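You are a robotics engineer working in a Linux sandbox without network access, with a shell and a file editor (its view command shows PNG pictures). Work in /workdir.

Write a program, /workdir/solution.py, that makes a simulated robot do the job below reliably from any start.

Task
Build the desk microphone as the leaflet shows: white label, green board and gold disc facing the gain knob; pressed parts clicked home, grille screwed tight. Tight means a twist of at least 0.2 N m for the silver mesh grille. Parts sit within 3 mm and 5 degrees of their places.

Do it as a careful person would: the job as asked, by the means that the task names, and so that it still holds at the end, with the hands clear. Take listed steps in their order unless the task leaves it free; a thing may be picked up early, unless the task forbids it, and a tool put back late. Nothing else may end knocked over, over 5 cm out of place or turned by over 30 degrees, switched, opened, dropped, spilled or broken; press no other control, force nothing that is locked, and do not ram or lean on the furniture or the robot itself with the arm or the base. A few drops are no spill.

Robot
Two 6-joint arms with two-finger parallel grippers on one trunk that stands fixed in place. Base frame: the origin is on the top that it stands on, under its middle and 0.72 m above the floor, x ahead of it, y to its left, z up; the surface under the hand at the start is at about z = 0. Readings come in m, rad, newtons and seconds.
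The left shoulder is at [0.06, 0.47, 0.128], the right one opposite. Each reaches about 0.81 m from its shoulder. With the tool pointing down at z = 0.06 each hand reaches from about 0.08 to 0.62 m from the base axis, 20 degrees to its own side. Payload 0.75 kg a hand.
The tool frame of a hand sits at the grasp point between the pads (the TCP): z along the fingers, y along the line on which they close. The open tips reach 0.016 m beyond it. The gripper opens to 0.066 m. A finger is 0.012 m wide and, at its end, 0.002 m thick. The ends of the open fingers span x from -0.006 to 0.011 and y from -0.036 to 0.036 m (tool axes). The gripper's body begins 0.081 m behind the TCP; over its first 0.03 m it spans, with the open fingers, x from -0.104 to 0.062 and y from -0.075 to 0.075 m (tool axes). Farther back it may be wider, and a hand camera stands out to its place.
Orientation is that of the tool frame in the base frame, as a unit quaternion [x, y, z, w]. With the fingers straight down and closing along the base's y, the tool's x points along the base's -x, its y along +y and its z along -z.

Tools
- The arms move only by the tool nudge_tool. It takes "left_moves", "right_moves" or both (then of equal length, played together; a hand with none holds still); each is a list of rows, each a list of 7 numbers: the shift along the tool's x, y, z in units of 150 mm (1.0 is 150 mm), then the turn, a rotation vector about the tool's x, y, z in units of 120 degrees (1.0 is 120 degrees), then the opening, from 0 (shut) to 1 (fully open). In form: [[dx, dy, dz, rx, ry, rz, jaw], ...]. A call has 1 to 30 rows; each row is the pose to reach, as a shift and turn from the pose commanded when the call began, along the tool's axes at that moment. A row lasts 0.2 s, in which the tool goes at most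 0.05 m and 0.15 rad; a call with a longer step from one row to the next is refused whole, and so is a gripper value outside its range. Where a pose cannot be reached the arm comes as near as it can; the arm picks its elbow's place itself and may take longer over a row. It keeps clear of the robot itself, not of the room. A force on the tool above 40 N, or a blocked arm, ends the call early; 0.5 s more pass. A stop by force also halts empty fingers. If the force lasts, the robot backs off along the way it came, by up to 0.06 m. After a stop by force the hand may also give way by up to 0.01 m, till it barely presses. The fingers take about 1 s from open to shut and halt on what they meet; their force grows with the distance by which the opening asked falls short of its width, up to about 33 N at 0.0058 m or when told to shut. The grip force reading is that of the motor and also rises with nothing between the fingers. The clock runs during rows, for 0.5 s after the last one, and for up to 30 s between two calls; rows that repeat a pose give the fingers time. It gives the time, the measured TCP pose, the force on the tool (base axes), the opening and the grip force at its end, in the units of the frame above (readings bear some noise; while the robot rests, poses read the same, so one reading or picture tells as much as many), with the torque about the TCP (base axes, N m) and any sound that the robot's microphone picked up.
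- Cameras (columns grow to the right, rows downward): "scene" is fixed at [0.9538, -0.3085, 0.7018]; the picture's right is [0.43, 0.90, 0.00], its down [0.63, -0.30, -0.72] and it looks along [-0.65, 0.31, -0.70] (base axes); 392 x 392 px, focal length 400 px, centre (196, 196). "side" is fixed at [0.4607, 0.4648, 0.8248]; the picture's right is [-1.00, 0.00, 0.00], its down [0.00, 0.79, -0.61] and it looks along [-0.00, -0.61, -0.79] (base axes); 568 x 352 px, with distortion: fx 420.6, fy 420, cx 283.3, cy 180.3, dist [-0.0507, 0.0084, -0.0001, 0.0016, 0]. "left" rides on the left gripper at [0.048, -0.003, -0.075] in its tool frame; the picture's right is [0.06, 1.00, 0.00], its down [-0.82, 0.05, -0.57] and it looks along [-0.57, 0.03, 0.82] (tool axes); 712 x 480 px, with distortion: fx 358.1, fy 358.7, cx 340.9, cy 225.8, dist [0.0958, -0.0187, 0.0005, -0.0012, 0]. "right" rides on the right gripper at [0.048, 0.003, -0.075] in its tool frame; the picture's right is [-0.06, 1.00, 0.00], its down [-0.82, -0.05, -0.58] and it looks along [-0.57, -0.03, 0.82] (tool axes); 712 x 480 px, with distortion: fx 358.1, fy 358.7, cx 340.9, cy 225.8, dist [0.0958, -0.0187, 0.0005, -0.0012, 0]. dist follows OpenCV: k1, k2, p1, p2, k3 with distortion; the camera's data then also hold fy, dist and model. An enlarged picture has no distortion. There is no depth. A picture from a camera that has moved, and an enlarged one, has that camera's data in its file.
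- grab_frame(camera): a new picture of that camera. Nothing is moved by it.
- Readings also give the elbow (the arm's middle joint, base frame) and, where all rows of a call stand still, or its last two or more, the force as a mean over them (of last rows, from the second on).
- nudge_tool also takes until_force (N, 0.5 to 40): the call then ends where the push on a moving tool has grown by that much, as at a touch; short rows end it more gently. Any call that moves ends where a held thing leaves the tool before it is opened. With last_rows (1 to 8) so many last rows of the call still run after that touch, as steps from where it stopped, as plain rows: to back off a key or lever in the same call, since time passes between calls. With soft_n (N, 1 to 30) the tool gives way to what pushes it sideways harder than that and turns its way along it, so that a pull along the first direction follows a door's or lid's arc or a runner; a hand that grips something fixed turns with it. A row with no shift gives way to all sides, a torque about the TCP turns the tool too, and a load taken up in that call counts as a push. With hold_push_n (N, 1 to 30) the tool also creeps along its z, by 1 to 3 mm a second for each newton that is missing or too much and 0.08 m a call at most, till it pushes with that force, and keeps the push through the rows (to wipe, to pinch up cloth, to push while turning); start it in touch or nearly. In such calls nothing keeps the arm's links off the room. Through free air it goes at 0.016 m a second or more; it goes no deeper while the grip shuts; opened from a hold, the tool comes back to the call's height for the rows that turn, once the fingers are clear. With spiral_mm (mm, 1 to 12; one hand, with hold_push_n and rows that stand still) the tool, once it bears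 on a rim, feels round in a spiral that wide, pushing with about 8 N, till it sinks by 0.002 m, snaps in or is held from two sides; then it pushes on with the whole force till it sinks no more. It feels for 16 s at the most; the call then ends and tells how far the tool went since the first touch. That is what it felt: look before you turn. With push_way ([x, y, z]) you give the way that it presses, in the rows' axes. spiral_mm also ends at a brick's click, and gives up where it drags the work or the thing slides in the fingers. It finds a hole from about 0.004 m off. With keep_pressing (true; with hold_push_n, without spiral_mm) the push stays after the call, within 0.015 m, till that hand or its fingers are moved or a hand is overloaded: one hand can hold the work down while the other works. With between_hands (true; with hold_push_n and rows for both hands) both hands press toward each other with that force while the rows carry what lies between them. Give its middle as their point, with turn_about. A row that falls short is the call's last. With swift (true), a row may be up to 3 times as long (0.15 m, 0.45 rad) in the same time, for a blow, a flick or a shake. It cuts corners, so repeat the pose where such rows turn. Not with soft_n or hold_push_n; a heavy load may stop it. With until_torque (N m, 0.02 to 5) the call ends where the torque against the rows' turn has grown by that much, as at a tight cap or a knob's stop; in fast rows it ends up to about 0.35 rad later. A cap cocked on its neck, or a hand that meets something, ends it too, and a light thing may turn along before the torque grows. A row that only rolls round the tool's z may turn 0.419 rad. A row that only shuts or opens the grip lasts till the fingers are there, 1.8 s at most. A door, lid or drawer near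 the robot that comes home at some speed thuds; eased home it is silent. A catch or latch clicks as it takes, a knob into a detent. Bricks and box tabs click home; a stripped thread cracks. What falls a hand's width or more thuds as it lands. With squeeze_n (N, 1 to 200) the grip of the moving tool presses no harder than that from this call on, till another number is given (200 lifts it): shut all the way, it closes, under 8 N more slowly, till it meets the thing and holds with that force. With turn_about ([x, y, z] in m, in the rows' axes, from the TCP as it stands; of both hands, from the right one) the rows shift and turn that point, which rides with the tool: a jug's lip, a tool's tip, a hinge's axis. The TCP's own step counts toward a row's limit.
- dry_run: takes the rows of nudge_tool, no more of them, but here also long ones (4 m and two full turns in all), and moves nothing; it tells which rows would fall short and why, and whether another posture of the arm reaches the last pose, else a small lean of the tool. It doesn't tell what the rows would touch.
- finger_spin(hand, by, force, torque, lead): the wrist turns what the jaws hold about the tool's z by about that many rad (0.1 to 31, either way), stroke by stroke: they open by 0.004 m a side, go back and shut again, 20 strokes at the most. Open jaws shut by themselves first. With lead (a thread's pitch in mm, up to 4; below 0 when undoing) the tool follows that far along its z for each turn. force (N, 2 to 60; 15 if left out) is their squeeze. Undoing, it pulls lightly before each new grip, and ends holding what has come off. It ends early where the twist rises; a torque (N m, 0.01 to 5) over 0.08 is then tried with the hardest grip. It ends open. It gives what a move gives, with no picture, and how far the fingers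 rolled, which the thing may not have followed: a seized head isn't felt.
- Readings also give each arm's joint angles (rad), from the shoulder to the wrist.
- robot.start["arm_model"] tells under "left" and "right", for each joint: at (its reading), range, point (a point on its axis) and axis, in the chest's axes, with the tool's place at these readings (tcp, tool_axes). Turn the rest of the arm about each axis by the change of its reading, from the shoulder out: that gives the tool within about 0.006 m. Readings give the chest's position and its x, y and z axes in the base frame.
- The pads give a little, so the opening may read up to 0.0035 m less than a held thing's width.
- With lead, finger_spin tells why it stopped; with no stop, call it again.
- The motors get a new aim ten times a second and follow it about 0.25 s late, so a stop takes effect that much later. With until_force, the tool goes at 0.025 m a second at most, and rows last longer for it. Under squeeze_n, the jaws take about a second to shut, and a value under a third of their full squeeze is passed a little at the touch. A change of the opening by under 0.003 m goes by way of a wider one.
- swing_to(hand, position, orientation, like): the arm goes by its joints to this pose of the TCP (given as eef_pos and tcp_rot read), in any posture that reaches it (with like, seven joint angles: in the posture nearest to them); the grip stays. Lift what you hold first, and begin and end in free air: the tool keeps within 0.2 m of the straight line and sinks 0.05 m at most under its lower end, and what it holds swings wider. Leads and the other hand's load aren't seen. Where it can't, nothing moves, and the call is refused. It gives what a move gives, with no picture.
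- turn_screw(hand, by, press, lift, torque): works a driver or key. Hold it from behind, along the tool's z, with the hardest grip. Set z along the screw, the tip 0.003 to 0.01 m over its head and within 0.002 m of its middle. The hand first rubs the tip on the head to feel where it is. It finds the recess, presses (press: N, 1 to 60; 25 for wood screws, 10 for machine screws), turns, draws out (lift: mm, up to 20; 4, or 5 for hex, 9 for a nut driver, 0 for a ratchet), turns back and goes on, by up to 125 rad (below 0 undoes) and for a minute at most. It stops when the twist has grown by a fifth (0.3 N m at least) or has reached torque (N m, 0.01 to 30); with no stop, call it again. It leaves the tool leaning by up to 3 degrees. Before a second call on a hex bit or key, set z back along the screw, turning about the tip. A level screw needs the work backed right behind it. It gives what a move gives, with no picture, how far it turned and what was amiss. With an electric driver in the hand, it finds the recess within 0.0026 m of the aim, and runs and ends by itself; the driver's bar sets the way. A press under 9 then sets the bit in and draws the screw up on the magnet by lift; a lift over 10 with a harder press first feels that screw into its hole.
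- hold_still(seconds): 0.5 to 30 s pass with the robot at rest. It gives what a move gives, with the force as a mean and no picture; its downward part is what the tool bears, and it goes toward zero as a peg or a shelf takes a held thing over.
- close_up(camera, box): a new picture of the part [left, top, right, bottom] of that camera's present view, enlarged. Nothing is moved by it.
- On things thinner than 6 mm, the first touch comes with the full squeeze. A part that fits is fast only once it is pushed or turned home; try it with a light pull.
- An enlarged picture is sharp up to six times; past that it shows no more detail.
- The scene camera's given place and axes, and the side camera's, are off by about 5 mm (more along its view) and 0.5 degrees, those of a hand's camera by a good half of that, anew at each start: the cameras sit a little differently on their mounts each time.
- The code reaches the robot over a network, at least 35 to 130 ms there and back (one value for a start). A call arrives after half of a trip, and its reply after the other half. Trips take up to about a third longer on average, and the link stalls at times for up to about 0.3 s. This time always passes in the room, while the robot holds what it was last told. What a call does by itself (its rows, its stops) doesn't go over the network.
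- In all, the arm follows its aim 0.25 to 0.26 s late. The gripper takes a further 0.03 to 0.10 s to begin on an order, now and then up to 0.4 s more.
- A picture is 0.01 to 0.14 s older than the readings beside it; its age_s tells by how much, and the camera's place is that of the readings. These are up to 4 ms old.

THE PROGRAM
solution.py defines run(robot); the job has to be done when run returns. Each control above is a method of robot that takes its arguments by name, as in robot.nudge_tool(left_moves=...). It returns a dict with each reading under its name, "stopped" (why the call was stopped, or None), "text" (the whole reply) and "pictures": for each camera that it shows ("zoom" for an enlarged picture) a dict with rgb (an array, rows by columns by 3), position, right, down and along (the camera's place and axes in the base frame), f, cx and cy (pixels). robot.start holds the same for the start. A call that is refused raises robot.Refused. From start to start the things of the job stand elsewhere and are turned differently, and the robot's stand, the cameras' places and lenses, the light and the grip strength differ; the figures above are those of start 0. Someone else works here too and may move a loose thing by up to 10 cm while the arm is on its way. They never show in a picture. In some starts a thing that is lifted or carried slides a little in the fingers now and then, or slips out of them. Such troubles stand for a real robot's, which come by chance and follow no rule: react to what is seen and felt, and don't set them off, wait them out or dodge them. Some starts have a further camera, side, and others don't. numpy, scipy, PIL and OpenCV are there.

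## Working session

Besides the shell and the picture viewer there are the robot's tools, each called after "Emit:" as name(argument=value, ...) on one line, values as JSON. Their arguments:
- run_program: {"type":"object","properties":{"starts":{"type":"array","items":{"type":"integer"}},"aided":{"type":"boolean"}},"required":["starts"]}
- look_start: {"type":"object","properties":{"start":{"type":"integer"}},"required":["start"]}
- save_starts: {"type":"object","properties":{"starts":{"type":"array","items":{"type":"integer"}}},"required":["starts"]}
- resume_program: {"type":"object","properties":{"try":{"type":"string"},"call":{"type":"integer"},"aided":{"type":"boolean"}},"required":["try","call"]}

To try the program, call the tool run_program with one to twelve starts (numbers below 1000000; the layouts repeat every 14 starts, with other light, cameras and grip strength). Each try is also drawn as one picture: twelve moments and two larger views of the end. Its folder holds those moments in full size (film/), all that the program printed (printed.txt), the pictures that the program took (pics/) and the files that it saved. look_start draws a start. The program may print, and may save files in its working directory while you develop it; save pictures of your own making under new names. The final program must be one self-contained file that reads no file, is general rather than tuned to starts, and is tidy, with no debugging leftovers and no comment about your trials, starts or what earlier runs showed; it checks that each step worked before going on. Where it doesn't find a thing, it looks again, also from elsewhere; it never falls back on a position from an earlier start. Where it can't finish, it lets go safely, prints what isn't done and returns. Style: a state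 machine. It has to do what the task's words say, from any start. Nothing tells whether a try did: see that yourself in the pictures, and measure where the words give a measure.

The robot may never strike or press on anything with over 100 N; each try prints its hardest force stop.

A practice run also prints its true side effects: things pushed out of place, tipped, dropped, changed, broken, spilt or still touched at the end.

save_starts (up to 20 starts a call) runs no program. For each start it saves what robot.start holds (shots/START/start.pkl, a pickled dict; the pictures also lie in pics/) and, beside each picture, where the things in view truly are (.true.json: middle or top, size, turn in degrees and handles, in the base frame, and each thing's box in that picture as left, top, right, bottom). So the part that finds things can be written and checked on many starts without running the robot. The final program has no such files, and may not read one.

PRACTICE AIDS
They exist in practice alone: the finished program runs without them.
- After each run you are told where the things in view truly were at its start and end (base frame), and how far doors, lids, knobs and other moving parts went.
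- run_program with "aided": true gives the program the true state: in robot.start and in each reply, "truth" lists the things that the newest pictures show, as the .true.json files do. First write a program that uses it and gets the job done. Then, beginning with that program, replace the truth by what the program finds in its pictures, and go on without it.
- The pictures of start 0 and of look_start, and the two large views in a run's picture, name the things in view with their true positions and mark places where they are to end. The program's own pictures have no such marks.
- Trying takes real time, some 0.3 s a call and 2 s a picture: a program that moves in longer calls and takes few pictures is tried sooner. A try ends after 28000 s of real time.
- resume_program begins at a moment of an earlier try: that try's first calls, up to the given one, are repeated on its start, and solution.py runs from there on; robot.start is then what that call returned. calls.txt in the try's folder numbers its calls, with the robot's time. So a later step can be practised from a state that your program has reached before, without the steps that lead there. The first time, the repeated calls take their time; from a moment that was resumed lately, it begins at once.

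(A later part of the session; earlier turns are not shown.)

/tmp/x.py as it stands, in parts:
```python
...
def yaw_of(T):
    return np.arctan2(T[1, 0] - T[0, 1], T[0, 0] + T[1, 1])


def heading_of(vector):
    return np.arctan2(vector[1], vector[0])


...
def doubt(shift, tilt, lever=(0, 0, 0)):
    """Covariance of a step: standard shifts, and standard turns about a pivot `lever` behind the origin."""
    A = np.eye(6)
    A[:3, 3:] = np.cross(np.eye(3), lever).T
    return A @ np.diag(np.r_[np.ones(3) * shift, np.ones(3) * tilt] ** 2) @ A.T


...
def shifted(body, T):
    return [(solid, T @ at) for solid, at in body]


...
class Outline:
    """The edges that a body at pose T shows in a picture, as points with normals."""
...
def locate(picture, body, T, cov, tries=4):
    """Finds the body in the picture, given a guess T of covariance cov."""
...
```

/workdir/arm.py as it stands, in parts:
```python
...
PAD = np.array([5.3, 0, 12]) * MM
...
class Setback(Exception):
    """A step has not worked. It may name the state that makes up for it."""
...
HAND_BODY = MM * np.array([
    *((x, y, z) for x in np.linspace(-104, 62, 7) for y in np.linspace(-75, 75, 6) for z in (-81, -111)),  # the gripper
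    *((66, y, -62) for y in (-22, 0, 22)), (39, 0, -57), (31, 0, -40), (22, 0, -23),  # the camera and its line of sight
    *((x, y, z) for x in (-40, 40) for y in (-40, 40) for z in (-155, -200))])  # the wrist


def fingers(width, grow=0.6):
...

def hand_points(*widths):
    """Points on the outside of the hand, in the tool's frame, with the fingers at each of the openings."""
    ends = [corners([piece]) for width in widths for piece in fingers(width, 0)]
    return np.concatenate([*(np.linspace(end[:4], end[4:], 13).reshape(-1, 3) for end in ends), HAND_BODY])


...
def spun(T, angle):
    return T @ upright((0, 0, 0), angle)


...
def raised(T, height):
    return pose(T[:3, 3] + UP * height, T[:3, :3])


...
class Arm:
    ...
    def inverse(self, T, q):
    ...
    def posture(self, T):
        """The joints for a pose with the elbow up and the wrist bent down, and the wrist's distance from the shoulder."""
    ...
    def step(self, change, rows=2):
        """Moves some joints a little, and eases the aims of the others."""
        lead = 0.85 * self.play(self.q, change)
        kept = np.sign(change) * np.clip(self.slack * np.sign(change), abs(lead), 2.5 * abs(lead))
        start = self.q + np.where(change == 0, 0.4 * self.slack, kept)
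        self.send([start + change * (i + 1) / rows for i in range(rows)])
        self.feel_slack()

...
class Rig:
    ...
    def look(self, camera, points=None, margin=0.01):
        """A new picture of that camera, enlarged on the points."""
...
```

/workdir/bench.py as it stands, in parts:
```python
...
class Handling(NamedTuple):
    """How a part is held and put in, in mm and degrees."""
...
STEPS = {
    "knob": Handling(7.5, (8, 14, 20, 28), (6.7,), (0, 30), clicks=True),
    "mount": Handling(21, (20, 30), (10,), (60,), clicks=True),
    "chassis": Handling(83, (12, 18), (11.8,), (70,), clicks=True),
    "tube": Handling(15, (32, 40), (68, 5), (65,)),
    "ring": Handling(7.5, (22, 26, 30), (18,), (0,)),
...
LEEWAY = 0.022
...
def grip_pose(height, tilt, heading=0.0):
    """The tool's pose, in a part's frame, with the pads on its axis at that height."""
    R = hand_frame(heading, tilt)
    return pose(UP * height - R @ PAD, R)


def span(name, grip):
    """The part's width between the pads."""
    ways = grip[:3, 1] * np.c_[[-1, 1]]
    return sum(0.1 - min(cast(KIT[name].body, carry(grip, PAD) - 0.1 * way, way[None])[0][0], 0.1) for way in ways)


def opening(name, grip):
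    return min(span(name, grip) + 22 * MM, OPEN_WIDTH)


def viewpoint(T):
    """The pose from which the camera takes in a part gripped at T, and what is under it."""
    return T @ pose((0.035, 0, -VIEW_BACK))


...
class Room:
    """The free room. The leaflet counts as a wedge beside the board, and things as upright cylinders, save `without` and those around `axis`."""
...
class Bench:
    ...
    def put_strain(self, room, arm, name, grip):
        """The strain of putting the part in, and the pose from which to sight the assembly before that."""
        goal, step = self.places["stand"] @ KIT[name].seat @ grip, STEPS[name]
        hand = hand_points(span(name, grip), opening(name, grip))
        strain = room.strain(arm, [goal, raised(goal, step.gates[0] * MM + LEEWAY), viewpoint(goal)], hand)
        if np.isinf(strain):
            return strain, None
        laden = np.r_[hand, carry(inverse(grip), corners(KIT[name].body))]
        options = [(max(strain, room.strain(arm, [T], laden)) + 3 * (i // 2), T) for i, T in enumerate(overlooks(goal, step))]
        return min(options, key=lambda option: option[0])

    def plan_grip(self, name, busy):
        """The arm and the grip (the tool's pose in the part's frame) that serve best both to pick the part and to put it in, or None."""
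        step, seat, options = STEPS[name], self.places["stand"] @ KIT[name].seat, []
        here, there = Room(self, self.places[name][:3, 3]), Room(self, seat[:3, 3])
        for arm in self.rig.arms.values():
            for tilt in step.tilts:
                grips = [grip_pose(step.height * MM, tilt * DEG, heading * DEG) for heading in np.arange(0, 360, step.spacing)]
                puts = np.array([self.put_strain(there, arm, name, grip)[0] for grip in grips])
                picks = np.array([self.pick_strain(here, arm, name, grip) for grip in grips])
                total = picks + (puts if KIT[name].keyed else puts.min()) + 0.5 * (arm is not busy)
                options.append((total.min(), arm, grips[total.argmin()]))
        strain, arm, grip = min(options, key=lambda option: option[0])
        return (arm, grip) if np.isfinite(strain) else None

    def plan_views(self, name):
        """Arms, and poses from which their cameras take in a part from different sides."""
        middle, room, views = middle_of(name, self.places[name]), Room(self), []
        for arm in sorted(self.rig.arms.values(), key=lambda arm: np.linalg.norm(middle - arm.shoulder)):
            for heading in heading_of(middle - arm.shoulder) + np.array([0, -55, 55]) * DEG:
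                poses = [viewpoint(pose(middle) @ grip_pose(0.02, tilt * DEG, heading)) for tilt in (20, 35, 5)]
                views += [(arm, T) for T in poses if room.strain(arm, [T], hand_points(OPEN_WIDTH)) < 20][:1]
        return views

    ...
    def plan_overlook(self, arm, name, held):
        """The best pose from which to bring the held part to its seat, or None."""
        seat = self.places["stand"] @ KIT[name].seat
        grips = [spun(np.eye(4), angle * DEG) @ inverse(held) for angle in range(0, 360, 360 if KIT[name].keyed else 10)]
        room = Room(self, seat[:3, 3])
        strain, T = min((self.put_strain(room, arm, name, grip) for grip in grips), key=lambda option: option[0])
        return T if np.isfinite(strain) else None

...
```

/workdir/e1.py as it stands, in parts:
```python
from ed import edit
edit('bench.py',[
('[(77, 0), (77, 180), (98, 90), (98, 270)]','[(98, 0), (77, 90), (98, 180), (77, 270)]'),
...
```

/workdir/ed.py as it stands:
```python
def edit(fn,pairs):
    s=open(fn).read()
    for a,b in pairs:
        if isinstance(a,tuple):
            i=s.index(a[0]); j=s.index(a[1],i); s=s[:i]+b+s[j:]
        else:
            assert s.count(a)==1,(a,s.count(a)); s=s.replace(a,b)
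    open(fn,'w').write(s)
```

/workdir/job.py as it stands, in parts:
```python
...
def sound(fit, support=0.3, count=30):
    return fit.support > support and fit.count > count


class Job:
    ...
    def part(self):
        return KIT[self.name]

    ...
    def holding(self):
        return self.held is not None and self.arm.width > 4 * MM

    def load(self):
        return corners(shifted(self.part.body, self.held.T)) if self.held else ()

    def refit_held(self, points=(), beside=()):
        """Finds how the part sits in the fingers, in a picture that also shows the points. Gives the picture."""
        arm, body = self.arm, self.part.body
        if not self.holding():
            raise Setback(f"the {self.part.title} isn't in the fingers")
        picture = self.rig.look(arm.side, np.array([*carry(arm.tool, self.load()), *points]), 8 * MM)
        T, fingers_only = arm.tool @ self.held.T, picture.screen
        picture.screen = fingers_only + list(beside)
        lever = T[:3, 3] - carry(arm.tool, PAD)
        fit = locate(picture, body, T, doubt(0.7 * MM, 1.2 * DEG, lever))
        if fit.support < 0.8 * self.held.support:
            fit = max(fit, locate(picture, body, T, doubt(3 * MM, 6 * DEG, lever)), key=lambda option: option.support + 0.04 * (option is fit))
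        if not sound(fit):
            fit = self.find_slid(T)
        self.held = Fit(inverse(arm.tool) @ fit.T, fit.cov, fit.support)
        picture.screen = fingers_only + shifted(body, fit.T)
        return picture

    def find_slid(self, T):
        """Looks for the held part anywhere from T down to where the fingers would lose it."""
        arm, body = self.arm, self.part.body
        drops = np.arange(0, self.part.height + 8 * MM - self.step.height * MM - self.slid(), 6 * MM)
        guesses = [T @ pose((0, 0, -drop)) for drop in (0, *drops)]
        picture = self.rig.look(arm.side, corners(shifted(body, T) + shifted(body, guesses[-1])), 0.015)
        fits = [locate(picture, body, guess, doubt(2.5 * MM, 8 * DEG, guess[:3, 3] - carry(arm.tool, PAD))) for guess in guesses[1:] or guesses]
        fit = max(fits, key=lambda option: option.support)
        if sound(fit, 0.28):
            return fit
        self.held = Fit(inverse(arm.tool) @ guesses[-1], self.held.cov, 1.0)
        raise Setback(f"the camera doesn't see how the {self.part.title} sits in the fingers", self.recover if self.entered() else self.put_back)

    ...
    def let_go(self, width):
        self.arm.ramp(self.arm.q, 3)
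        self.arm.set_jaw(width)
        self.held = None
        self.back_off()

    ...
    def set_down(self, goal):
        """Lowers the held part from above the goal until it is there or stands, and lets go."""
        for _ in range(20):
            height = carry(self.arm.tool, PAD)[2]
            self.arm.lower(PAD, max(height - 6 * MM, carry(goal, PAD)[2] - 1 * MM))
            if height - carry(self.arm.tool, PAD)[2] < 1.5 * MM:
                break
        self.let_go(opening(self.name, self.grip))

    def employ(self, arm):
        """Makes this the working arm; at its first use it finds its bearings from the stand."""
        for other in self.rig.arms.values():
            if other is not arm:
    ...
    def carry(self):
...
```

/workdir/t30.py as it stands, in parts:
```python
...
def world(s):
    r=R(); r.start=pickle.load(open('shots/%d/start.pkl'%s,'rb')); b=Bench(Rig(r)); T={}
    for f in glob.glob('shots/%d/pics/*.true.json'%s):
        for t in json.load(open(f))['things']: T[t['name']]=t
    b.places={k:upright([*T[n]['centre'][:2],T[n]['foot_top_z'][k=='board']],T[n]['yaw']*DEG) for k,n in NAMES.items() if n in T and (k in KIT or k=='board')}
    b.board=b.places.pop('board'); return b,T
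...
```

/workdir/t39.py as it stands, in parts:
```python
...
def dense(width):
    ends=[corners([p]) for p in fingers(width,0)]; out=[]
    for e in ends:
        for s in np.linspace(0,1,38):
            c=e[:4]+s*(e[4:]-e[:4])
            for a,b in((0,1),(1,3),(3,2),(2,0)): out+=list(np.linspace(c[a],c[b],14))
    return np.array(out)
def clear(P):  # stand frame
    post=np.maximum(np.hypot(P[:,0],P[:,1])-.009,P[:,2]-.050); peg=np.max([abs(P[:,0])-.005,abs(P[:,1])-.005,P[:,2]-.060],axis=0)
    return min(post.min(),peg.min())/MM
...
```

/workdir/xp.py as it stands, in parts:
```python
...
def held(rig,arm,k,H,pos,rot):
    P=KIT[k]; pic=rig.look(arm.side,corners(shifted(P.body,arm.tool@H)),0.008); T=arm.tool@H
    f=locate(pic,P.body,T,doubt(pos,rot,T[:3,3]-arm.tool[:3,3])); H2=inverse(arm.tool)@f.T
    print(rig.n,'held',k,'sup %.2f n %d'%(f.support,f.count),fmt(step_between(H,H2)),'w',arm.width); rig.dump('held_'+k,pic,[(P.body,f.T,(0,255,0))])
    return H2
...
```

```bash
cd /workdir && python3 - <<'E'
from ed import edit
edit('arm.py',[
('''    *((66, y, -62) for y in (-22, 0, 22)), (39, 0, -57), (31, 0, -40), (22, 0, -23),  # the camera and its line of sight
''','''    *((66, y, -62) for y in (-22, 0, 22)), (39, 0, -57),  # the camera
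'''),
('''for z in (-155, -200))])  # the wrist
''','''for z in (-155, -200))])  # the wrist
LINE_OF_SIGHT = MM * np.array([(31, 0, -40), (22, 0, -23)])
'''),
('''def hand_points(*widths):
    """Points on the outside of the hand, in the tool's frame, with the fingers at each of the openings."""
''','''def hand_points(*widths, sight=LINE_OF_SIGHT):
    """Points on the outside of the hand, in the tool's frame, with the fingers at each of the openings."""
'''),
('.reshape(-1, 3) for end in ends), HAND_BODY])','.reshape(-1, 3) for end in ends), HAND_BODY, np.reshape(sight, (-1, 3))])'),
])
edit('bench.py',[
('"knob": Handling(7.5, (8, 14, 20, 28), (6.7,), (0, 30),','"knob": Handling(8, (20, 28), (6.7,), (0, 30),'),
('''        hand = hand_points(span(name, grip), opening(name, grip))
        strain = room.strain(arm, [goal, raised(goal, step.gates[0] * MM + LEEWAY), viewpoint(goal)], hand)
        if np.isinf(strain):
            return strain, None
''','''        strain = room.strain(arm, [goal], hand_points(span(name, grip), opening(name, grip), sight=()))
        if np.isinf(strain):
            return strain, None
        hand = hand_points(opening(name, grip))
        strain = max(strain, room.strain(arm, [raised(goal, step.gates[0] * MM + LEEWAY), viewpoint(goal)], hand))
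'''),
('''                grips = [grip_pose(step.height * MM, tilt * DEG, heading * DEG) for heading in np.arange(0, 360, step.spacing)]
''','''                grips = grips_around(step, tilt)
'''),
('''def span(name, grip):
''','''def grips_around(step, tilt):
    return [grip_pose(step.height * MM, tilt * DEG, heading * DEG) for heading in np.arange(0, 360, step.spacing)]


def span(name, grip):
'''),
('''    def plan_views(self, name):
''','''    def plan_regrip(self, arm, name):
        """The grip that serves best for a part that is on the stand already."""
        room = Room(self, (self.places["stand"] @ KIT[name].seat)[:3, 3])
        grips = [grip for tilt in STEPS[name].tilts for grip in grips_around(STEPS[name], tilt)]
        return min(grips, key=lambda grip: self.put_strain(room, arm, name, grip)[0])

    def plan_views(self, name):
'''),
('360 if KIT[name].keyed else 10)]\n        room = Room(self, seat','360 if KIT[name].keyed else 5)]\n        room = Room(self, seat'),
])
edit('job.py',[
(('    def refit_held(self','    def find_slid'),'''    def refit_held(self, points=(), beside=()):
        """Finds how the part sits in the fingers, unless what is beside it hides it. Gives the picture, which also shows the points."""
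        arm, body = self.arm, self.part.body
        if not self.holding():
            raise Setback(f"the {self.part.title} isn't in the fingers")
        picture = self.rig.look(arm.side, np.array([*carry(arm.tool, self.load()), *points]), 8 * MM)
        T, fingers_only = arm.tool @ self.held.T, picture.screen
        edges = len(Outline(picture, body, T).points)
        picture.screen = fingers_only + list(beside)
        if len(Outline(picture, body, T).points) >= 0.52 * edges:
            fit = self.fit_held(picture, T)
            self.held = Fit(inverse(arm.tool) @ fit.T, fit.cov, fit.support)
        picture.screen = fingers_only + shifted(body, arm.tool @ self.held.T)
        return picture

    def fit_held(self, picture, T):
        body, lever = self.part.body, T[:3, 3] - carry(self.arm.tool, PAD)
        fit = locate(picture, body, T, doubt(0.7 * MM, 1.2 * DEG, lever))
        if fit.support < 0.8 * self.held.support:
            fit = max(fit, locate(picture, body, T, doubt(3 * MM, 6 * DEG, lever)), key=lambda option: option.support + 0.04 * (option is fit))
        return fit if sound(fit) else self.find_slid(T)

'''),
('''        self.let_go(opening(self.name, self.grip))
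        return self.inspect
''','''        self.let_go(opening(self.name, self.grip))
        if self.step.clicks and not self.rig.clicked:
            self.grip = self.bench.plan_regrip(self.arm, self.name)
        return self.inspect
'''),
])
E
cat > t43.py <<'E'
from t30 import *
from t39 import clear,dense
from t28 import clear as lclear
shut,opened=dense(.017),dense(.0396)
for s in (0,2,5,12,21,15,6,10,23):
    b,T=world(s); arm,grip=b.plan_grip('knob',None); G=b.places.pop('knob')@grip; ov=b.plan_overlook(arm,'knob',inverse(grip)); S=b.places['stand']
    goal=S@KIT['knob'].seat; goal=spun(goal,yaw_of(inverse(goal)@ov@inverse(grip)))@grip; L=inverse(S)@goal
    b.seats['knob']=KIT['knob'].seat; g2=KIT['knob'].seat@b.plan_regrip(arm,'knob')
    d=lambda L:'t%.0f h%.0f clear %.1f/%.1f c%.0f'%(np.degrees(np.arccos(-L[2,2])),np.degrees(heading_of(-L[:3,0])),clear(carry(L,shut)),clear(carry(L,opened)),lclear(arm,arm.posture(S@L)[0],T['leaflet'])[0][0])
    print(s,arm.side,'pick c%.0f r%.3f'%(lclear(arm,arm.posture(G)[0],T['leaflet'])[0][0],arm.posture(G)[1]),'put',d(L),'r%.3f'%arm.posture(goal)[1],'overlook',(carry(inverse(goal),ov[:3,3])/MM).round(0),'| regrip',d(g2))
E
python3 t43.py
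```

```text
0 right pick c15 r0.517 put t20 h-80 clear 4.2/12.0 c52 r0.481 overlook [ 28. -30. -41.] | regrip t20 h-80 clear 4.2/12.0 c52
2 right pick c20 r0.517 put t20 h-80 clear 4.2/12.0 c54 r0.482 overlook [ 28. -30. -41.] | regrip t20 h-80 clear 4.2/12.0 c54
5 right pick c5 r0.521 put t20 h-80 clear 4.2/12.0 c30 r0.491 overlook [ 28. -30. -41.] | regrip t20 h-80 clear 4.2/12.0 c30
12 right pick c-2 r0.528 put t20 h-80 clear 4.2/12.0 c31 r0.494 overlook [ 28. -30. -41.] | regrip t20 h-80 clear 4.2/12.0 c31
21 right pick c14 r0.528 put t20 h-80 clear 4.2/12.0 c49 r0.494 overlook [ 28. -30. -41.] | regrip t20 h-80 clear 4.2/12.0 c49
15 right pick c551 r0.490 put t28 h55 clear 20.5/17.0 c510 r0.551 overlook [ 22.   0. -44.] | regrip t28 h50 clear 20.0/15.3 c510
6 right pick c540 r0.452 put t20 h70 clear 21.4/19.7 c538 r0.489 overlook [ 28.   0. -41.] | regrip t20 h70 clear 21.4/19.7 c538
10 right pick c531 r0.459 put t20 h70 clear 21.4/19.7 c530 r0.496 overlook [ 28.   0. -41.] | regrip t20 h70 clear 21.4/19.7 c530
23 right pick c549 r0.460 put t20 h70 clear 21.4/19.7 c542 r0.501 overlook [ 28.   0. -41.] | regrip t20 h70 clear 21.4/19.7 c542
```

```bash
cd /workdir && ls && wc -l vision.py parts.py search.py arm.py bench.py job.py
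```

```text
__pycache__
arm.py
bak
bench.py
build.py
cur.txt
data.py
dev.py
devrun.py
df2.py
dimfit.py
e1.py
ed.py
final.py
fits1.pkl
job.py
mont.py
o1.txt
o2.txt
parts.py
parts.txt
pics
runs
search.py
shapes_dev.py
shots
solution.py
start0
stats.py
stub.py
stub_drop.py
sv.py
t1.py
t10.py
t11.py
t12.py
t13.py
t14.py
t15.py
t16.py
t17.py
t18.py
t19.py
t2.py
t20.py
t21.py
t22.py
t23.py
t24.py
t25.py
t26.py
t27.py
t28.py
t29.py
t3.py
t30.py
t31.py
t32.py
t33.py
t34.py
t35.py
t36.py
t37.py
t38.py
t39.py
t4.py
t40.py
t41.py
t42.py
t43.py
t5.py
t6.py
t7.py
t8.py
t9.py
vision.py
xp.py
xp2.py
xp3.py
xp4.py
xp5.py
   415 vision.py
    47 parts.py
   162 search.py
   436 arm.py
   375 bench.py
   559 job.py
  1994 total
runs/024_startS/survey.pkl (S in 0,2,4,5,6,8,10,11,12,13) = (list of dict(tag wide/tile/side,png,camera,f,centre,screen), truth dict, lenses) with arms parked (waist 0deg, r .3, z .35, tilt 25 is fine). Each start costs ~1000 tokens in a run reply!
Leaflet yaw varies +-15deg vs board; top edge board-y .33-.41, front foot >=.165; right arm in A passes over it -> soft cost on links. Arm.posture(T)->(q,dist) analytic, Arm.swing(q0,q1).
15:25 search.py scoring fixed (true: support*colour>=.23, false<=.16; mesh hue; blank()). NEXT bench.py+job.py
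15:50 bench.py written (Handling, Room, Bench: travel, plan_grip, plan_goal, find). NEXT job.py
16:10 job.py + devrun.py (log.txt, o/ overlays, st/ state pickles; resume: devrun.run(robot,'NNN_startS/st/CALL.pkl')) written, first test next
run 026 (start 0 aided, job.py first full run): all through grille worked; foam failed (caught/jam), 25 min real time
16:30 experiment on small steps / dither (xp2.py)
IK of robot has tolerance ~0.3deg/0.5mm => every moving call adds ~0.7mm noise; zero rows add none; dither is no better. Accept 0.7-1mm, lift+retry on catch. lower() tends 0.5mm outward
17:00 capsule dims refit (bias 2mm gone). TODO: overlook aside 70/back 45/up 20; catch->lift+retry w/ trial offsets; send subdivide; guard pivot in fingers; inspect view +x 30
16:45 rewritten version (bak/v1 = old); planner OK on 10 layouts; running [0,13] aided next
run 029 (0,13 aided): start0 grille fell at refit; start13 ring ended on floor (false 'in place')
17:50 fixes: slide search (find_slid), put_back state, release opening; build.py -> final.py. running 6 aided next
```

```bash
cd /workdir && cat job.py
```

```text
from bench import *


# ---------------------------------------------------------------- the job

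SETBACKS_PER_PART = 8
VAIN_SEARCHES = 4
HOVER = 7 * MM
TRIALS = [0, 0, 1.3 * MM, -1.3 * MM, 1.3 * MM, -1.3 * MM]  # offsets, away from the camera, for a part that catches on a rim
TIGHT_READING = 0.42  # N m; the wrist's own friction is part of the reading


def sound(fit, support=0.3, count=30):
    return fit.support > support and fit.count > count


class Job:
    """A state machine. Each state is a method that returns the next one, or raises a Setback."""

    def __init__(self, robot):
        self.rig = Rig(robot)
        self.bench = Bench(self.rig)
        self.todo, self.setbacks, self.vain_searches = list(STEPS), 0, 0
        self.arm = self.grip = self.origin = self.spot = self.crank = None
        self.seen = self.held = self.seat = None  # fits: the loose part, the part in the tool's frame, its seat
        self.gates, self.catches, self.bias, self.left_at, self.turned = [], 0, np.zeros(3), 0.0, 0.0

    def run(self, state):
        while state:
            try:
                state = state()
            except (Setback, self.rig.robot.Refused) as trouble:
                print(f"Setback: {trouble}")
                self.setbacks += 1
                remedy = getattr(trouble, "remedy", None) or self.recover
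                endings = [remedy] * SETBACKS_PER_PART + [self.give_up, self.give_up, self.finish, self.finish, self.report]
                state = endings[self.setbacks - 1]

    @property
    def name(self):
        return self.todo[0]

    @property
    def part(self):
        return KIT[self.name]

    @property
    def step(self):
        return STEPS[self.name]

    @property
    def foot(self):
        return self.held.T[:3, 3]

    # ------------------------------------------------------------ seeing

    def look(self, points, cov):
        """A picture from the working hand that takes in the points, with room for their doubt."""
        picture = self.rig.look(self.arm.side, points, 5 * MM + 2.5 * np.sqrt(np.diag(cov)[:3].max()))
        if self.held:
            picture.screen += shifted(self.part.body, self.arm.tool @ self.held.T)
        return picture

    def discover(self, name, frame=np.eye(4), without=None):
        """Sights a thing at its place, and corrects that place and the arm's error. Gives the fit of a frame on the thing."""
        body, T = shifted(self.bench.body(name, without), inverse(frame)), self.bench.places[name] @ frame
        for unsure in (4 * MM, 20 * MM):
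            sigmas = [unsure, unsure, *((3 * MM, 4 * DEG, 4 * DEG, 8 * DEG) if name == self.bench.upset else (0.2 * MM, 0, 0, unsure / 0.1))]
            cov = self.arm.sight_doubt(T[:3, 3]) + np.diag(np.square(sigmas))
            picture = self.look(corners(shifted(body, T)), cov)
            picture.screen += shifted(KIT[without].body, T) if without else []
            fit = locate(picture, body, T, cov)
            if sound(fit, count=80):
                fit.T = self.arm.learn(fit.T, T, sigmas[:5] + [sigmas[5] if KIT[name].keyed or toppled(T) else 9])
                self.bench.settle(name, fit.T @ inverse(frame))
                return fit
        del self.bench.places[name]
        self.arm.error_cov = self.arm.error_cov + FIRST_ERROR / 4
        raise Setback(f"the {KIT[name].title} isn't where it was")

    def follow_up(self, body, fit):
        """Sights a body anew after a short move."""
        cov = fit.cov + doubt(1.2 * MM, 0.6 * DEG)
        new = locate(self.look(corners(shifted(body, fit.T)), cov), body, fit.T, cov)
        if not sound(new, 0.28):
            raise Setback(f"the camera has lost the {self.part.title}")
        return new

    def not_found(self, how):
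        self.vain_searches += 1
        return Setback(f"the {self.part.title} {how}", self.give_up if self.vain_searches > VAIN_SEARCHES else None)

    def holding(self):
        return self.held is not None and self.arm.width > 4 * MM

    def load(self):
        return corners(shifted(self.part.body, self.held.T)) if self.held else ()

    def refit_held(self, points=(), beside=()):
        """Finds how the part sits in the fingers, unless what is beside it hides it. Gives the picture, which also shows the points."""
        arm, body = self.arm, self.part.body
        if not self.holding():
            raise Setback(f"the {self.part.title} isn't in the fingers")
        picture = self.rig.look(arm.side, np.array([*carry(arm.tool, self.load()), *points]), 8 * MM)
        T, fingers_only = arm.tool @ self.held.T, picture.screen
        edges = len(Outline(picture, body, T).points)
        picture.screen = fingers_only + list(beside)
        if len(Outline(picture, body, T).points) >= 0.52 * edges:
            fit = self.fit_held(picture, T)
            self.held = Fit(inverse(arm.tool) @ fit.T, fit.cov, fit.support)
        picture.screen = fingers_only + shifted(body, arm.tool @ self.held.T)
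        return picture

    def fit_held(self, picture, T):
        body, lever = self.part.body, T[:3, 3] - carry(self.arm.tool, PAD)
        fit = locate(picture, body, T, doubt(0.7 * MM, 1.2 * DEG, lever))
        if fit.support < 0.8 * self.held.support:
            fit = max(fit, locate(picture, body, T, doubt(3 * MM, 6 * DEG, lever)), key=lambda option: option.support + 0.04 * (option is fit))
        return fit if sound(fit) else self.find_slid(T)

    def find_slid(self, T):
        """Looks for the held part anywhere from T down to where the fingers would lose it."""
        arm, body = self.arm, self.part.body
        drops = np.arange(0, self.part.height + 8 * MM - self.step.height * MM - self.slid(), 6 * MM)
        guesses = [T @ pose((0, 0, -drop)) for drop in (0, *drops)]
        picture = self.rig.look(arm.side, corners(shifted(body, T) + shifted(body, guesses[-1])), 0.015)
        fits = [locate(picture, body, guess, doubt(2.5 * MM, 8 * DEG, guess[:3, 3] - carry(arm.tool, PAD))) for guess in guesses[1:] or guesses]
        fit = max(fits, key=lambda option: option.support)
        if sound(fit, 0.28):
            return fit
        self.held = Fit(inverse(arm.tool) @ guesses[-1], self.held.cov, 1.0)
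        raise Setback(f"the camera doesn't see how the {self.part.title} sits in the fingers", self.recover if self.entered() else self.put_back)

    def measure(self):
        """Sights the held part and its seat in one picture. That is too narrow to tell the turn of a keyed seat, which is kept."""
        body, free = shifted(self.bench.body("stand"), inverse(self.part.seat)), np.diag([1, 1, 1, 1, 1, 0.05 if self.part.keyed else 1])
        cov = free @ (self.seat.cov + doubt(0.6 * MM, 0.3 * DEG)) @ free
        around = carry(self.seat.T, [(x, y, z) for x in (-0.035, 0.035) for y in (-0.035, 0.035) for z in (-0.025, 0.01)])
        fit = locate(self.refit_held(around, shifted(body, self.seat.T)), body, self.seat.T, cov)
        if fit.count > 50 and fit.support < 0.15:
            raise Setback(f"the camera has lost the seat of the {self.part.title}")
        self.seat = fit if sound(fit) else Fit(self.seat.T, cov)

    def from_seat(self):
        """The held part's pose in the frame of its seat."""
        return inverse(self.seat.T) @ self.arm.tool @ self.held.T

    def gap(self):
        return self.from_seat()[2, 3]

    def past(self, gate):
        """Whether the held part's foot is below the rim at that height, even on its high side."""
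        return self.gap() + 0.02 * max(lean_of(self.from_seat()) - 2 * DEG, 0) < gate - 2.8 * MM

    def slid(self):
        """How far the held part has slid down in the fingers."""
        return (carry(inverse(self.held.T), PAD) - carry(self.grip, PAD))[2]

    def askew(self):
        return lean_of(self.grip @ self.held.T) > 15 * DEG

    def entered(self):
        """Whether the held part is past the first rim on its way to its seat."""
        return self.seat is not None and len(self.gates) < len(self.step.gates)

    # ------------------------------------------------------------ moving

    def goal(self, gap):
        """The tool's pose that holds the part in line with its seat, that far above it."""
        return spun(pose(self.bias) @ self.seat.T @ pose((0, 0, gap)), 0 if self.part.keyed else yaw_of(self.from_seat())) @ inverse(self.held.T)

    def descend(self, goal, point, rounds=3):
        for _ in range(rounds):
            if (carry(self.arm.tool, point) - carry(goal, point))[2] > 0.7 * MM:
                self.arm.lower(point, carry(goal, point)[2])

    def close_in(self, body, grip, point, way_in):
        """Brings the open fingers round a sighted body, by way of a place that is offset in the tool's frame."""
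        rest = self.origin if self.spot is not None else np.eye(4)

        def goal():
            at, R = carry(grip, point), turn(UP * yaw_of(self.seen.T @ inverse(rest))) @ rest[:3, :3]
            return pose(carry(self.seen.T, at) - R @ at, R) @ grip

        for offset in (way_in, np.zeros(3)):
            self.arm.move(self.arm.above(goal() @ pose(offset), point, HOVER))
            self.seen = self.follow_up(body, self.seen)
        self.arm.trim(goal(), point, 0.9 * MM)
        self.descend(goal(), point)
        self.seen = self.follow_up(body, self.seen)

    def take_hold(self):
        self.close_in(self.part.body, self.grip, PAD, (0, 0, -0.035))
        self.arm.set_jaw(0)
        if abs(self.arm.width - span(self.name, self.grip) + 1 * MM) > 4 * MM:
            raise Setback(f"the fingers have missed the {self.part.title}")
        self.held = Fit(inverse(self.arm.tool) @ self.seen.T, self.seen.cov, 1.0)

    def check_grip(self):
        if (self.askew() or self.slid() > 10 * MM) and not self.entered():
            raise Setback(f"the {self.part.title} has slid in the fingers", self.put_back)

    def hover(self, gap):
        return self.arm.above(self.goal(gap), self.foot, HOVER)

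    def slide_to(self, gap):
        """Moves the part along its seat's axis until it hovers over that height."""
        while not gap + 3 * MM < self.gap() < gap + HOVER + 5 * MM:
            before = self.gap()
            self.arm.move(self.hover(max(gap, before - HOVER - 0.016)), pace=6 * MM)
            self.measure()
            if before < gap + HOVER:
                break
            if self.gap() > max(before - 5 * MM, gap + HOVER + 5 * MM) or self.askew():
                raise Setback(f"the {self.part.title} doesn't slide down")

    def push_until(self, done, forces):
        for force in forces:
            if done() or self.askew():
                break
            self.arm.push(self.arm.joints_for(self.goal(self.gap()), self.arm.q), force, self.foot)
            self.measure()
        return done()

    def let_go(self, width):
        self.arm.ramp(self.arm.q, 3)
        self.arm.set_jaw(width)
        self.held = None
        self.back_off()

    def back_off(self, distance=0.035):
        T = backed(self.arm.tool, distance)
        if self.arm.posture(T)[1] < FULL_REACH - 0.025:
            self.arm.move(T, pace=8 * MM)
        else:
            self.arm.lower(np.zeros(3), T[2, 3])

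    def set_down(self, goal):
        """Lowers the held part from above the goal until it is there or stands, and lets go."""
        for _ in range(20):
            height = carry(self.arm.tool, PAD)[2]
            self.arm.lower(PAD, max(height - 6 * MM, carry(goal, PAD)[2] - 1 * MM))
            if height - carry(self.arm.tool, PAD)[2] < 1.5 * MM:
                break
        self.let_go(opening(self.name, self.grip))

    def employ(self, arm):
        """Makes this the working arm; at its first use it finds its bearings from the stand."""
        for other in self.rig.arms.values():
            if other is not arm:
                self.bench.park(other)
        self.arm = arm
        if not arm.oriented:
            stand = self.bench.places["stand"][:3, 3]
            top = corners(self.bench.body("stand"))[:, 2].max()
            view = pose(stand) @ grip_pose(max(top, 0.09), 25 * DEG, heading_of(stand - arm.shoulder))
            arm.jaw = 1.0
            self.bench.travel(arm, viewpoint(view))
            if not arm.calibrate():
                raise Setback(f"the {arm.side} camera doesn't make out its fingers")
            self.discover("stand")
            self.bench.take_stock(arm.side)
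            arm.oriented = True

    # ------------------------------------------------------------ states

    def search(self):
        """Looks, with the arms out of the way, for all the things whose places aren't known."""
        for arm in self.rig.arms.values():
            self.bench.park(arm, self.load() if arm is self.arm else ())
        loose = [name for name in self.todo[bool(self.held):] if name not in self.bench.seats]
        free_arms = [arm for arm in self.rig.arms.values() if not (self.held and arm is self.arm)]
        self.bench.find([name for name in ["stand", *loose] if name not in self.bench.places], free_arms)
        if "stand" not in self.bench.places:
            raise Setback("the desk stand is nowhere to be seen")
        if self.name in loose and self.name not in self.bench.places:
            self.bench.upset, self.bench.barren = self.name, []
            raise self.not_found("is nowhere to be seen")
        return self.examine if self.name in loose and self.name == self.bench.upset else self.choose

    def examine(self):
        """Looks from near by at how a fallen part lies, and from further sides until it is clear where its front is."""
        views, scores, misses = self.bench.plan_views(self.name), np.zeros(24), 0
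        middle = middle_of(self.name, self.bench.places[self.name])
        for arm, pose_to_look_from in views:
            self.employ(arm)
            self.bench.travel(arm, pose_to_look_from)
            view = self.bench.view(arm.side, [middle], self.part.height / 2 + 0.04)
            merit, T = self.bench.fit_fallen(view, self.name, middle)
            if merit < 0.15:
                misses += 1
            elif self.part.keyed and not toppled(T):
                poses, more = facings(*view, self.part.body, spun(T, -yaw_of(T)))
                scores += more
                self.bench.settle(self.name, poses[scores.argmax()])
            elif not scores.any():
                self.bench.settle(self.name, T)
                return self.choose
            if misses == 2 or scores.max() > np.roll(scores, -scores.argmax())[3:-2].max() + 0.15:
                break
        if scores.any():
            return self.choose
        self.bench.barren.append(middle)
        del self.bench.places[self.name]
        raise self.not_found("isn't where it seemed to be")

    def choose(self):
        if not self.todo:
            return self.finish
        if "stand" not in self.bench.places:
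            return self.search
        if self.held:
            return self.carry if self.spot is None else self.set_right
        if self.name in self.bench.seats:
            return self.inspect
        if self.name not in self.bench.places:
            return self.search
        plan = None if toppled(self.bench.places[self.name]) else self.bench.plan_grip(self.name, self.arm)
        if plan is None:
            raise Setback(f"no grip takes the {self.part.title} to its seat the way it lies", self.rearrange)
        (arm, self.grip), self.spot = plan, None
        self.employ(arm)
        return self.approach

    def rearrange(self):
        arm, self.grip, self.spot = self.bench.plan_righting(self.name)
        self.employ(arm)
        return self.approach

    def approach(self):
        self.origin, self.seat = self.bench.places[self.name], None
        self.arm.jaw = opening(self.name, self.grip) / OPEN_WIDTH
        self.bench.travel(self.arm, backed(self.origin @ self.grip, VIEW_BACK))
        self.seen = self.discover(self.name)
        if np.linalg.norm(self.seen.T[:3, 3] - self.origin[:3, 3]) > 0.015:
            raise Setback(f"the {self.part.title} has shifted", self.choose)
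        return self.grasp

    def grasp(self):
        self.take_hold()
        self.origin = self.bench.places.pop(self.name)
        self.bench.upset, self.bench.barren = self.name, []
        self.arm.move(raised(self.arm.tool, 0.03), pace=0.01)
        self.refit_held()
        return self.choose

    def set_right(self):
        """Sets the held part down on its free spot."""
        self.bench.travel(self.arm, raised(self.spot @ self.grip, 0.04), self.load())
        self.refit_held()
        self.arm.move(self.arm.above(self.spot @ inverse(self.held.T), PAD, 2 * HOVER))
        self.set_down(self.spot @ inverse(self.held.T))
        self.bench.settle(self.name, self.spot)
        return self.examine

    def carry(self):
        self.seat = None
        self.check_grip()
        overlook = self.bench.plan_overlook(self.arm, self.name, self.held.T)
        if overlook is None:
            raise Setback(f"this grip doesn't take the {self.part.title} to its seat", self.put_back)
        self.bench.travel(self.arm, overlook, self.load())
        self.refit_held()
        self.check_grip()
        self.gates, self.catches, self.bias, self.rig.clicked = [gate * MM for gate in self.step.gates], 0, np.zeros(3), False
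        self.seat = self.discover("stand", self.part.seat)
        self.arm.move(self.goal(self.gates[0] + LEEWAY), self.hover(self.gates[0]))
        self.measure()
        return self.align

    def align(self):
        gate = self.gates[0]
        self.check_grip()
        self.slide_to(gate)
        for _ in range(3):
            if self.arm.aimed(self.goal(gate), self.foot, 0.9 * MM):
                break
            self.arm.trim(self.goal(gate), self.foot, 0.7 * MM)
            self.measure()
        return self.enter

    def enter(self):
        """Lowers the part past the next rim. If it catches, it is helped in only when it is well in line."""
        gate, before = self.gates[0], self.held.T
        self.descend(self.goal(max(gate - 5 * MM, self.step.thread * MM)), self.foot, 1)
        self.measure()
        miss = self.seat.T[:3, :2] @ self.from_seat()[:2, 3]
        in_line = np.linalg.norm(miss) < (2.5 if self.step.clicks else 1.9) * MM and lean_of(self.from_seat()) < 2.5 * DEG
        if self.push_until(lambda: self.past(gate) or self.rig.clicked, (7, 11) if in_line else ()):
            self.gates, self.bias = [] if self.rig.clicked else self.gates[1:], np.zeros(3)
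            return self.align if self.gates else self.press
        if self.catches + 1 == len(TRIALS) or self.askew():
            raise Setback(f"the {self.part.title} keeps catching on a rim")
        self.catches += 1
        ahead, pivot = level(heading_of(-self.arm.tool[:3, 0])), step_between(before, self.held.T)[4]
        if abs(pivot) > 2 * DEG:  # the side that caught has tipped up
            self.bias = self.bias - np.sign(pivot) * 0.9 * MM * ahead
        else:
            self.bias = TRIALS[self.catches] * ahead if in_line else self.bias - 0.4 * miss
        return self.align

    def press(self):
        rest = self.step.thread * MM
        if self.gap() > rest + HOVER + 5 * MM:
            self.slide_to(rest)
        if self.gap() > rest + 3 * MM:
            self.descend(self.goal(rest), self.foot, 1)
            self.measure()
        if self.step.clicks:
            home = self.push_until(lambda: self.rig.clicked, (11, 16, 21, 26, 30))
        else:
            self.push_until(lambda: False, (7,))
            home = self.push_until(lambda: self.gap() < rest + 2 * MM, (11, 15, 19))
        if not home:
            raise Setback(f"the {self.part.title} doesn't go home")
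        return self.release

    def release(self):
        self.left_at = max(self.gap(), 0)
        self.grip = spun(np.eye(4), yaw_of(self.from_seat())) @ self.grip
        self.bench.seats[self.name] = self.part.seat @ pose((0, 0, self.step.thread * MM))
        self.let_go(opening(self.name, self.grip))
        if self.step.clicks and not self.rig.clicked:
            self.grip = self.bench.plan_regrip(self.arm, self.name)
        return self.inspect

    def sight_on_stand(self, heights):
        """Sights the part near one of these heights over its seat. Gives its pose from the seat, or None."""
        body, others = self.part.body, shifted(self.bench.body("stand", without=self.name), inverse(self.part.seat))
        self.seat = self.discover("stand", self.part.seat, self.name)
        guesses = [pose((0, 0, height)) for height in heights]
        picture = self.rig.look(self.arm.side, corners([piece for T in guesses for piece in shifted(body, self.seat.T @ T)]), 0.03)
        fingers_only = picture.screen
        picture.screen = fingers_only + shifted(body, self.seat.T @ guesses[0])
        base = locate(picture, others, self.seat.T, doubt(1 * MM, 0.3 * DEG)).T
        picture.screen = fingers_only + shifted(others, base)
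        fits = [locate(picture, body, base @ guesses[0], doubt([0.5 * MM, 0.5 * MM, 2.5 * MM], 1.5 * DEG))]
        fits += [locate(picture, body, base @ T, doubt([1.5 * MM, 1.5 * MM, 3 * MM], 7 * DEG)) for T in guesses]
        self.seen = max(fits, key=lambda fit: fit.support + 0.06 * (fit is fits[0]))
        return inverse(base) @ self.seen.T if sound(self.seen, 0.35) else None

    def inspect(self):
        """Checks that the part is down on its seat, or on its thread, and in line."""
        rest = (self.bench.seats[self.name] - self.part.seat)[2, 3]
        self.bench.travel(self.arm, viewpoint(self.bench.places["stand"] @ self.part.seat @ pose((0, 0, self.left_at)) @ self.grip))
        off = self.sight_on_stand([rest] + [height for height in (self.left_at, *self.gates) if height > rest + 2.5 * MM])
        if off is not None:
            aside, height, lean = np.hypot(*off[:2, 3]), off[2, 3], lean_of(off)
            print(f"The {self.part.title} is {aside / MM:.1f} mm beside and {height / MM:.1f} mm above its place, and leans {lean / DEG:.1f} degrees.")
        if self.rig.clicked if self.step.clicks else off is not None and max(aside, abs(height - rest)) < 2.6 * MM and lean < 4.5 * DEG:
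            if self.step.thread and not rest and height > 1 * MM:
                self.bench.seats[self.name] = self.part.seat @ pose((0, 0, height))
                raise Setback(f"the {self.part.title} is tight but not all the way down", self.screw)
            return self.screw if rest else self.advance
        if off is not None:
            raise Setback(f"the {self.part.title} isn't home", self.regrip)
        del self.bench.seats[self.name]
        raise Setback(f"the {self.part.title} isn't on the stand", self.search)

    def regrip(self):
        """Takes hold again of a part that is on the stand but not home."""
        self.take_hold()
        del self.bench.seats[self.name]
        self.measure()
        cocked = lean_of(self.from_seat()) > 4 * DEG
        self.gates, self.catches = [gate * MM for gate in self.step.gates if cocked or not self.past(gate * MM)], 0
        return self.align if self.gates else self.press

    def screw(self):
        """Brings the open fingers round the part, so that they can swing about its axis."""
        frame = self.bench.seats[self.name]
        axis = self.bench.places["stand"] @ frame
        arm, grip, half = self.bench.plan_strokes(axis)
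        self.employ(arm)
        arm.jaw, self.grip, self.left_at = 1.0, grip_pose(0.02, 25 * DEG, heading_of(-grip[:3, 0])), 0.0
        self.bench.travel(arm, viewpoint(axis @ self.grip))
        self.seen = self.discover("stand", frame)
        self.close_in(shifted(self.bench.body("stand"), inverse(frame)), grip, np.zeros(3), (0.04, 0, 0))
        self.crank, self.turned = Crank(arm, upright(self.seen.T[:3, 3], yaw_of(self.seen.T)), grip, half), 0.0
        return self.regrasp

    def regrasp(self):
        if self.turned > 5.5 * 360 * DEG:
            raise Setback(f"the {self.part.title} doesn't get tight")
        self.crank.unwind(self.crank.half)
        self.arm.set_jaw(0)
        if abs(self.arm.width - 2 * self.part.radius + 1 * MM) > 4 * MM:
            raise Setback(f"the fingers have missed the {self.part.title}")
        return self.stroke

    def stroke(self):
        """Turns the part clockwise, until the twist grows or the hand has to go back."""
        start = self.crank.angle
        end = max(start - 120 * DEG, -self.crank.half)
        if start - end < 10 * DEG:
            return self.regrasp
        self.turned += start - end
        return self.stroke if self.crank.turn(start, end, until_torque=0.2) else self.tighten

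    def tighten(self):
        """Turns on degree by degree, until the twist shows whether the part is tight."""
        angle, twists = self.crank.angle, []
        while len(twists) < (15 if max(twists, default=0) > 0.15 else 5) and max(twists, default=0) < TIGHT_READING:
            self.crank.turn(angle, angle - 1 * DEG, 0.4 * DEG)
            angle -= 1 * DEG
            twists.append(self.crank.twist)
        print(f"The twist reads {max(twists):.2f} N m.")
        if max(twists) < TIGHT_READING and np.median(twists[-5:]) < 0.33:
            return self.regrasp
        self.bench.seats[self.name] = self.part.seat
        self.crank.unwind(0)
        self.arm.move(self.arm.tool @ pose((0.04, 0, 0)))
        return self.inspect

    def advance(self):
        print(f"The {self.part.title} is in place.")
        self.todo, self.setbacks, self.vain_searches, self.seat = self.todo[1:], 0, 0, None
        return self.choose

    def put_back(self):
        """Sets the held part down where it was taken from, to grip it anew."""
        self.seat, goal = None, self.origin @ self.grip
        self.arm.move(raised(self.arm.tool, LEEWAY), pace=6 * MM)
        self.bench.travel(self.arm, raised(goal, self.slid() + 0.04), self.load())
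        self.arm.move(self.arm.above(raised(goal, self.slid()), PAD, 2 * HOVER))
        self.bench.settle(self.name, self.origin)
        self.set_down(goal)
        return self.choose if self.setbacks <= SETBACKS_PER_PART else self.finish

    def recover(self):
        """Gets the hand clear, with the part if it still holds it and that isn't on the stand yet."""
        over_seat = self.held and self.seat and np.hypot(*self.from_seat()[:2, 3]) < 8 * MM
        if over_seat and (self.entered() or not self.holding()):
            return self.release
        if self.holding():
            self.arm.move(raised(self.arm.tool, LEEWAY), pace=6 * MM)
        elif self.arm and self.arm.jaw == 0:
            self.let_go(OPEN_WIDTH)
        elif self.arm and self.arm.tool[2, 3] < 0.24:
            self.back_off()
        return self.choose

    def give_up(self):
        return self.put_back if self.holding() and not self.entered() else self.finish

    def finish(self):
        if self.arm and self.arm.jaw == 0:
            self.let_go(OPEN_WIDTH)
        for arm in self.rig.arms.values():
            self.bench.park(arm)
        return self.report

    def report(self):
        print("Not done: " + ", ".join(KIT[name].title for name in self.todo) if self.todo else "The microphone is built.")


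def run(robot):
    job = Job(robot)
    job.run(job.search)
```

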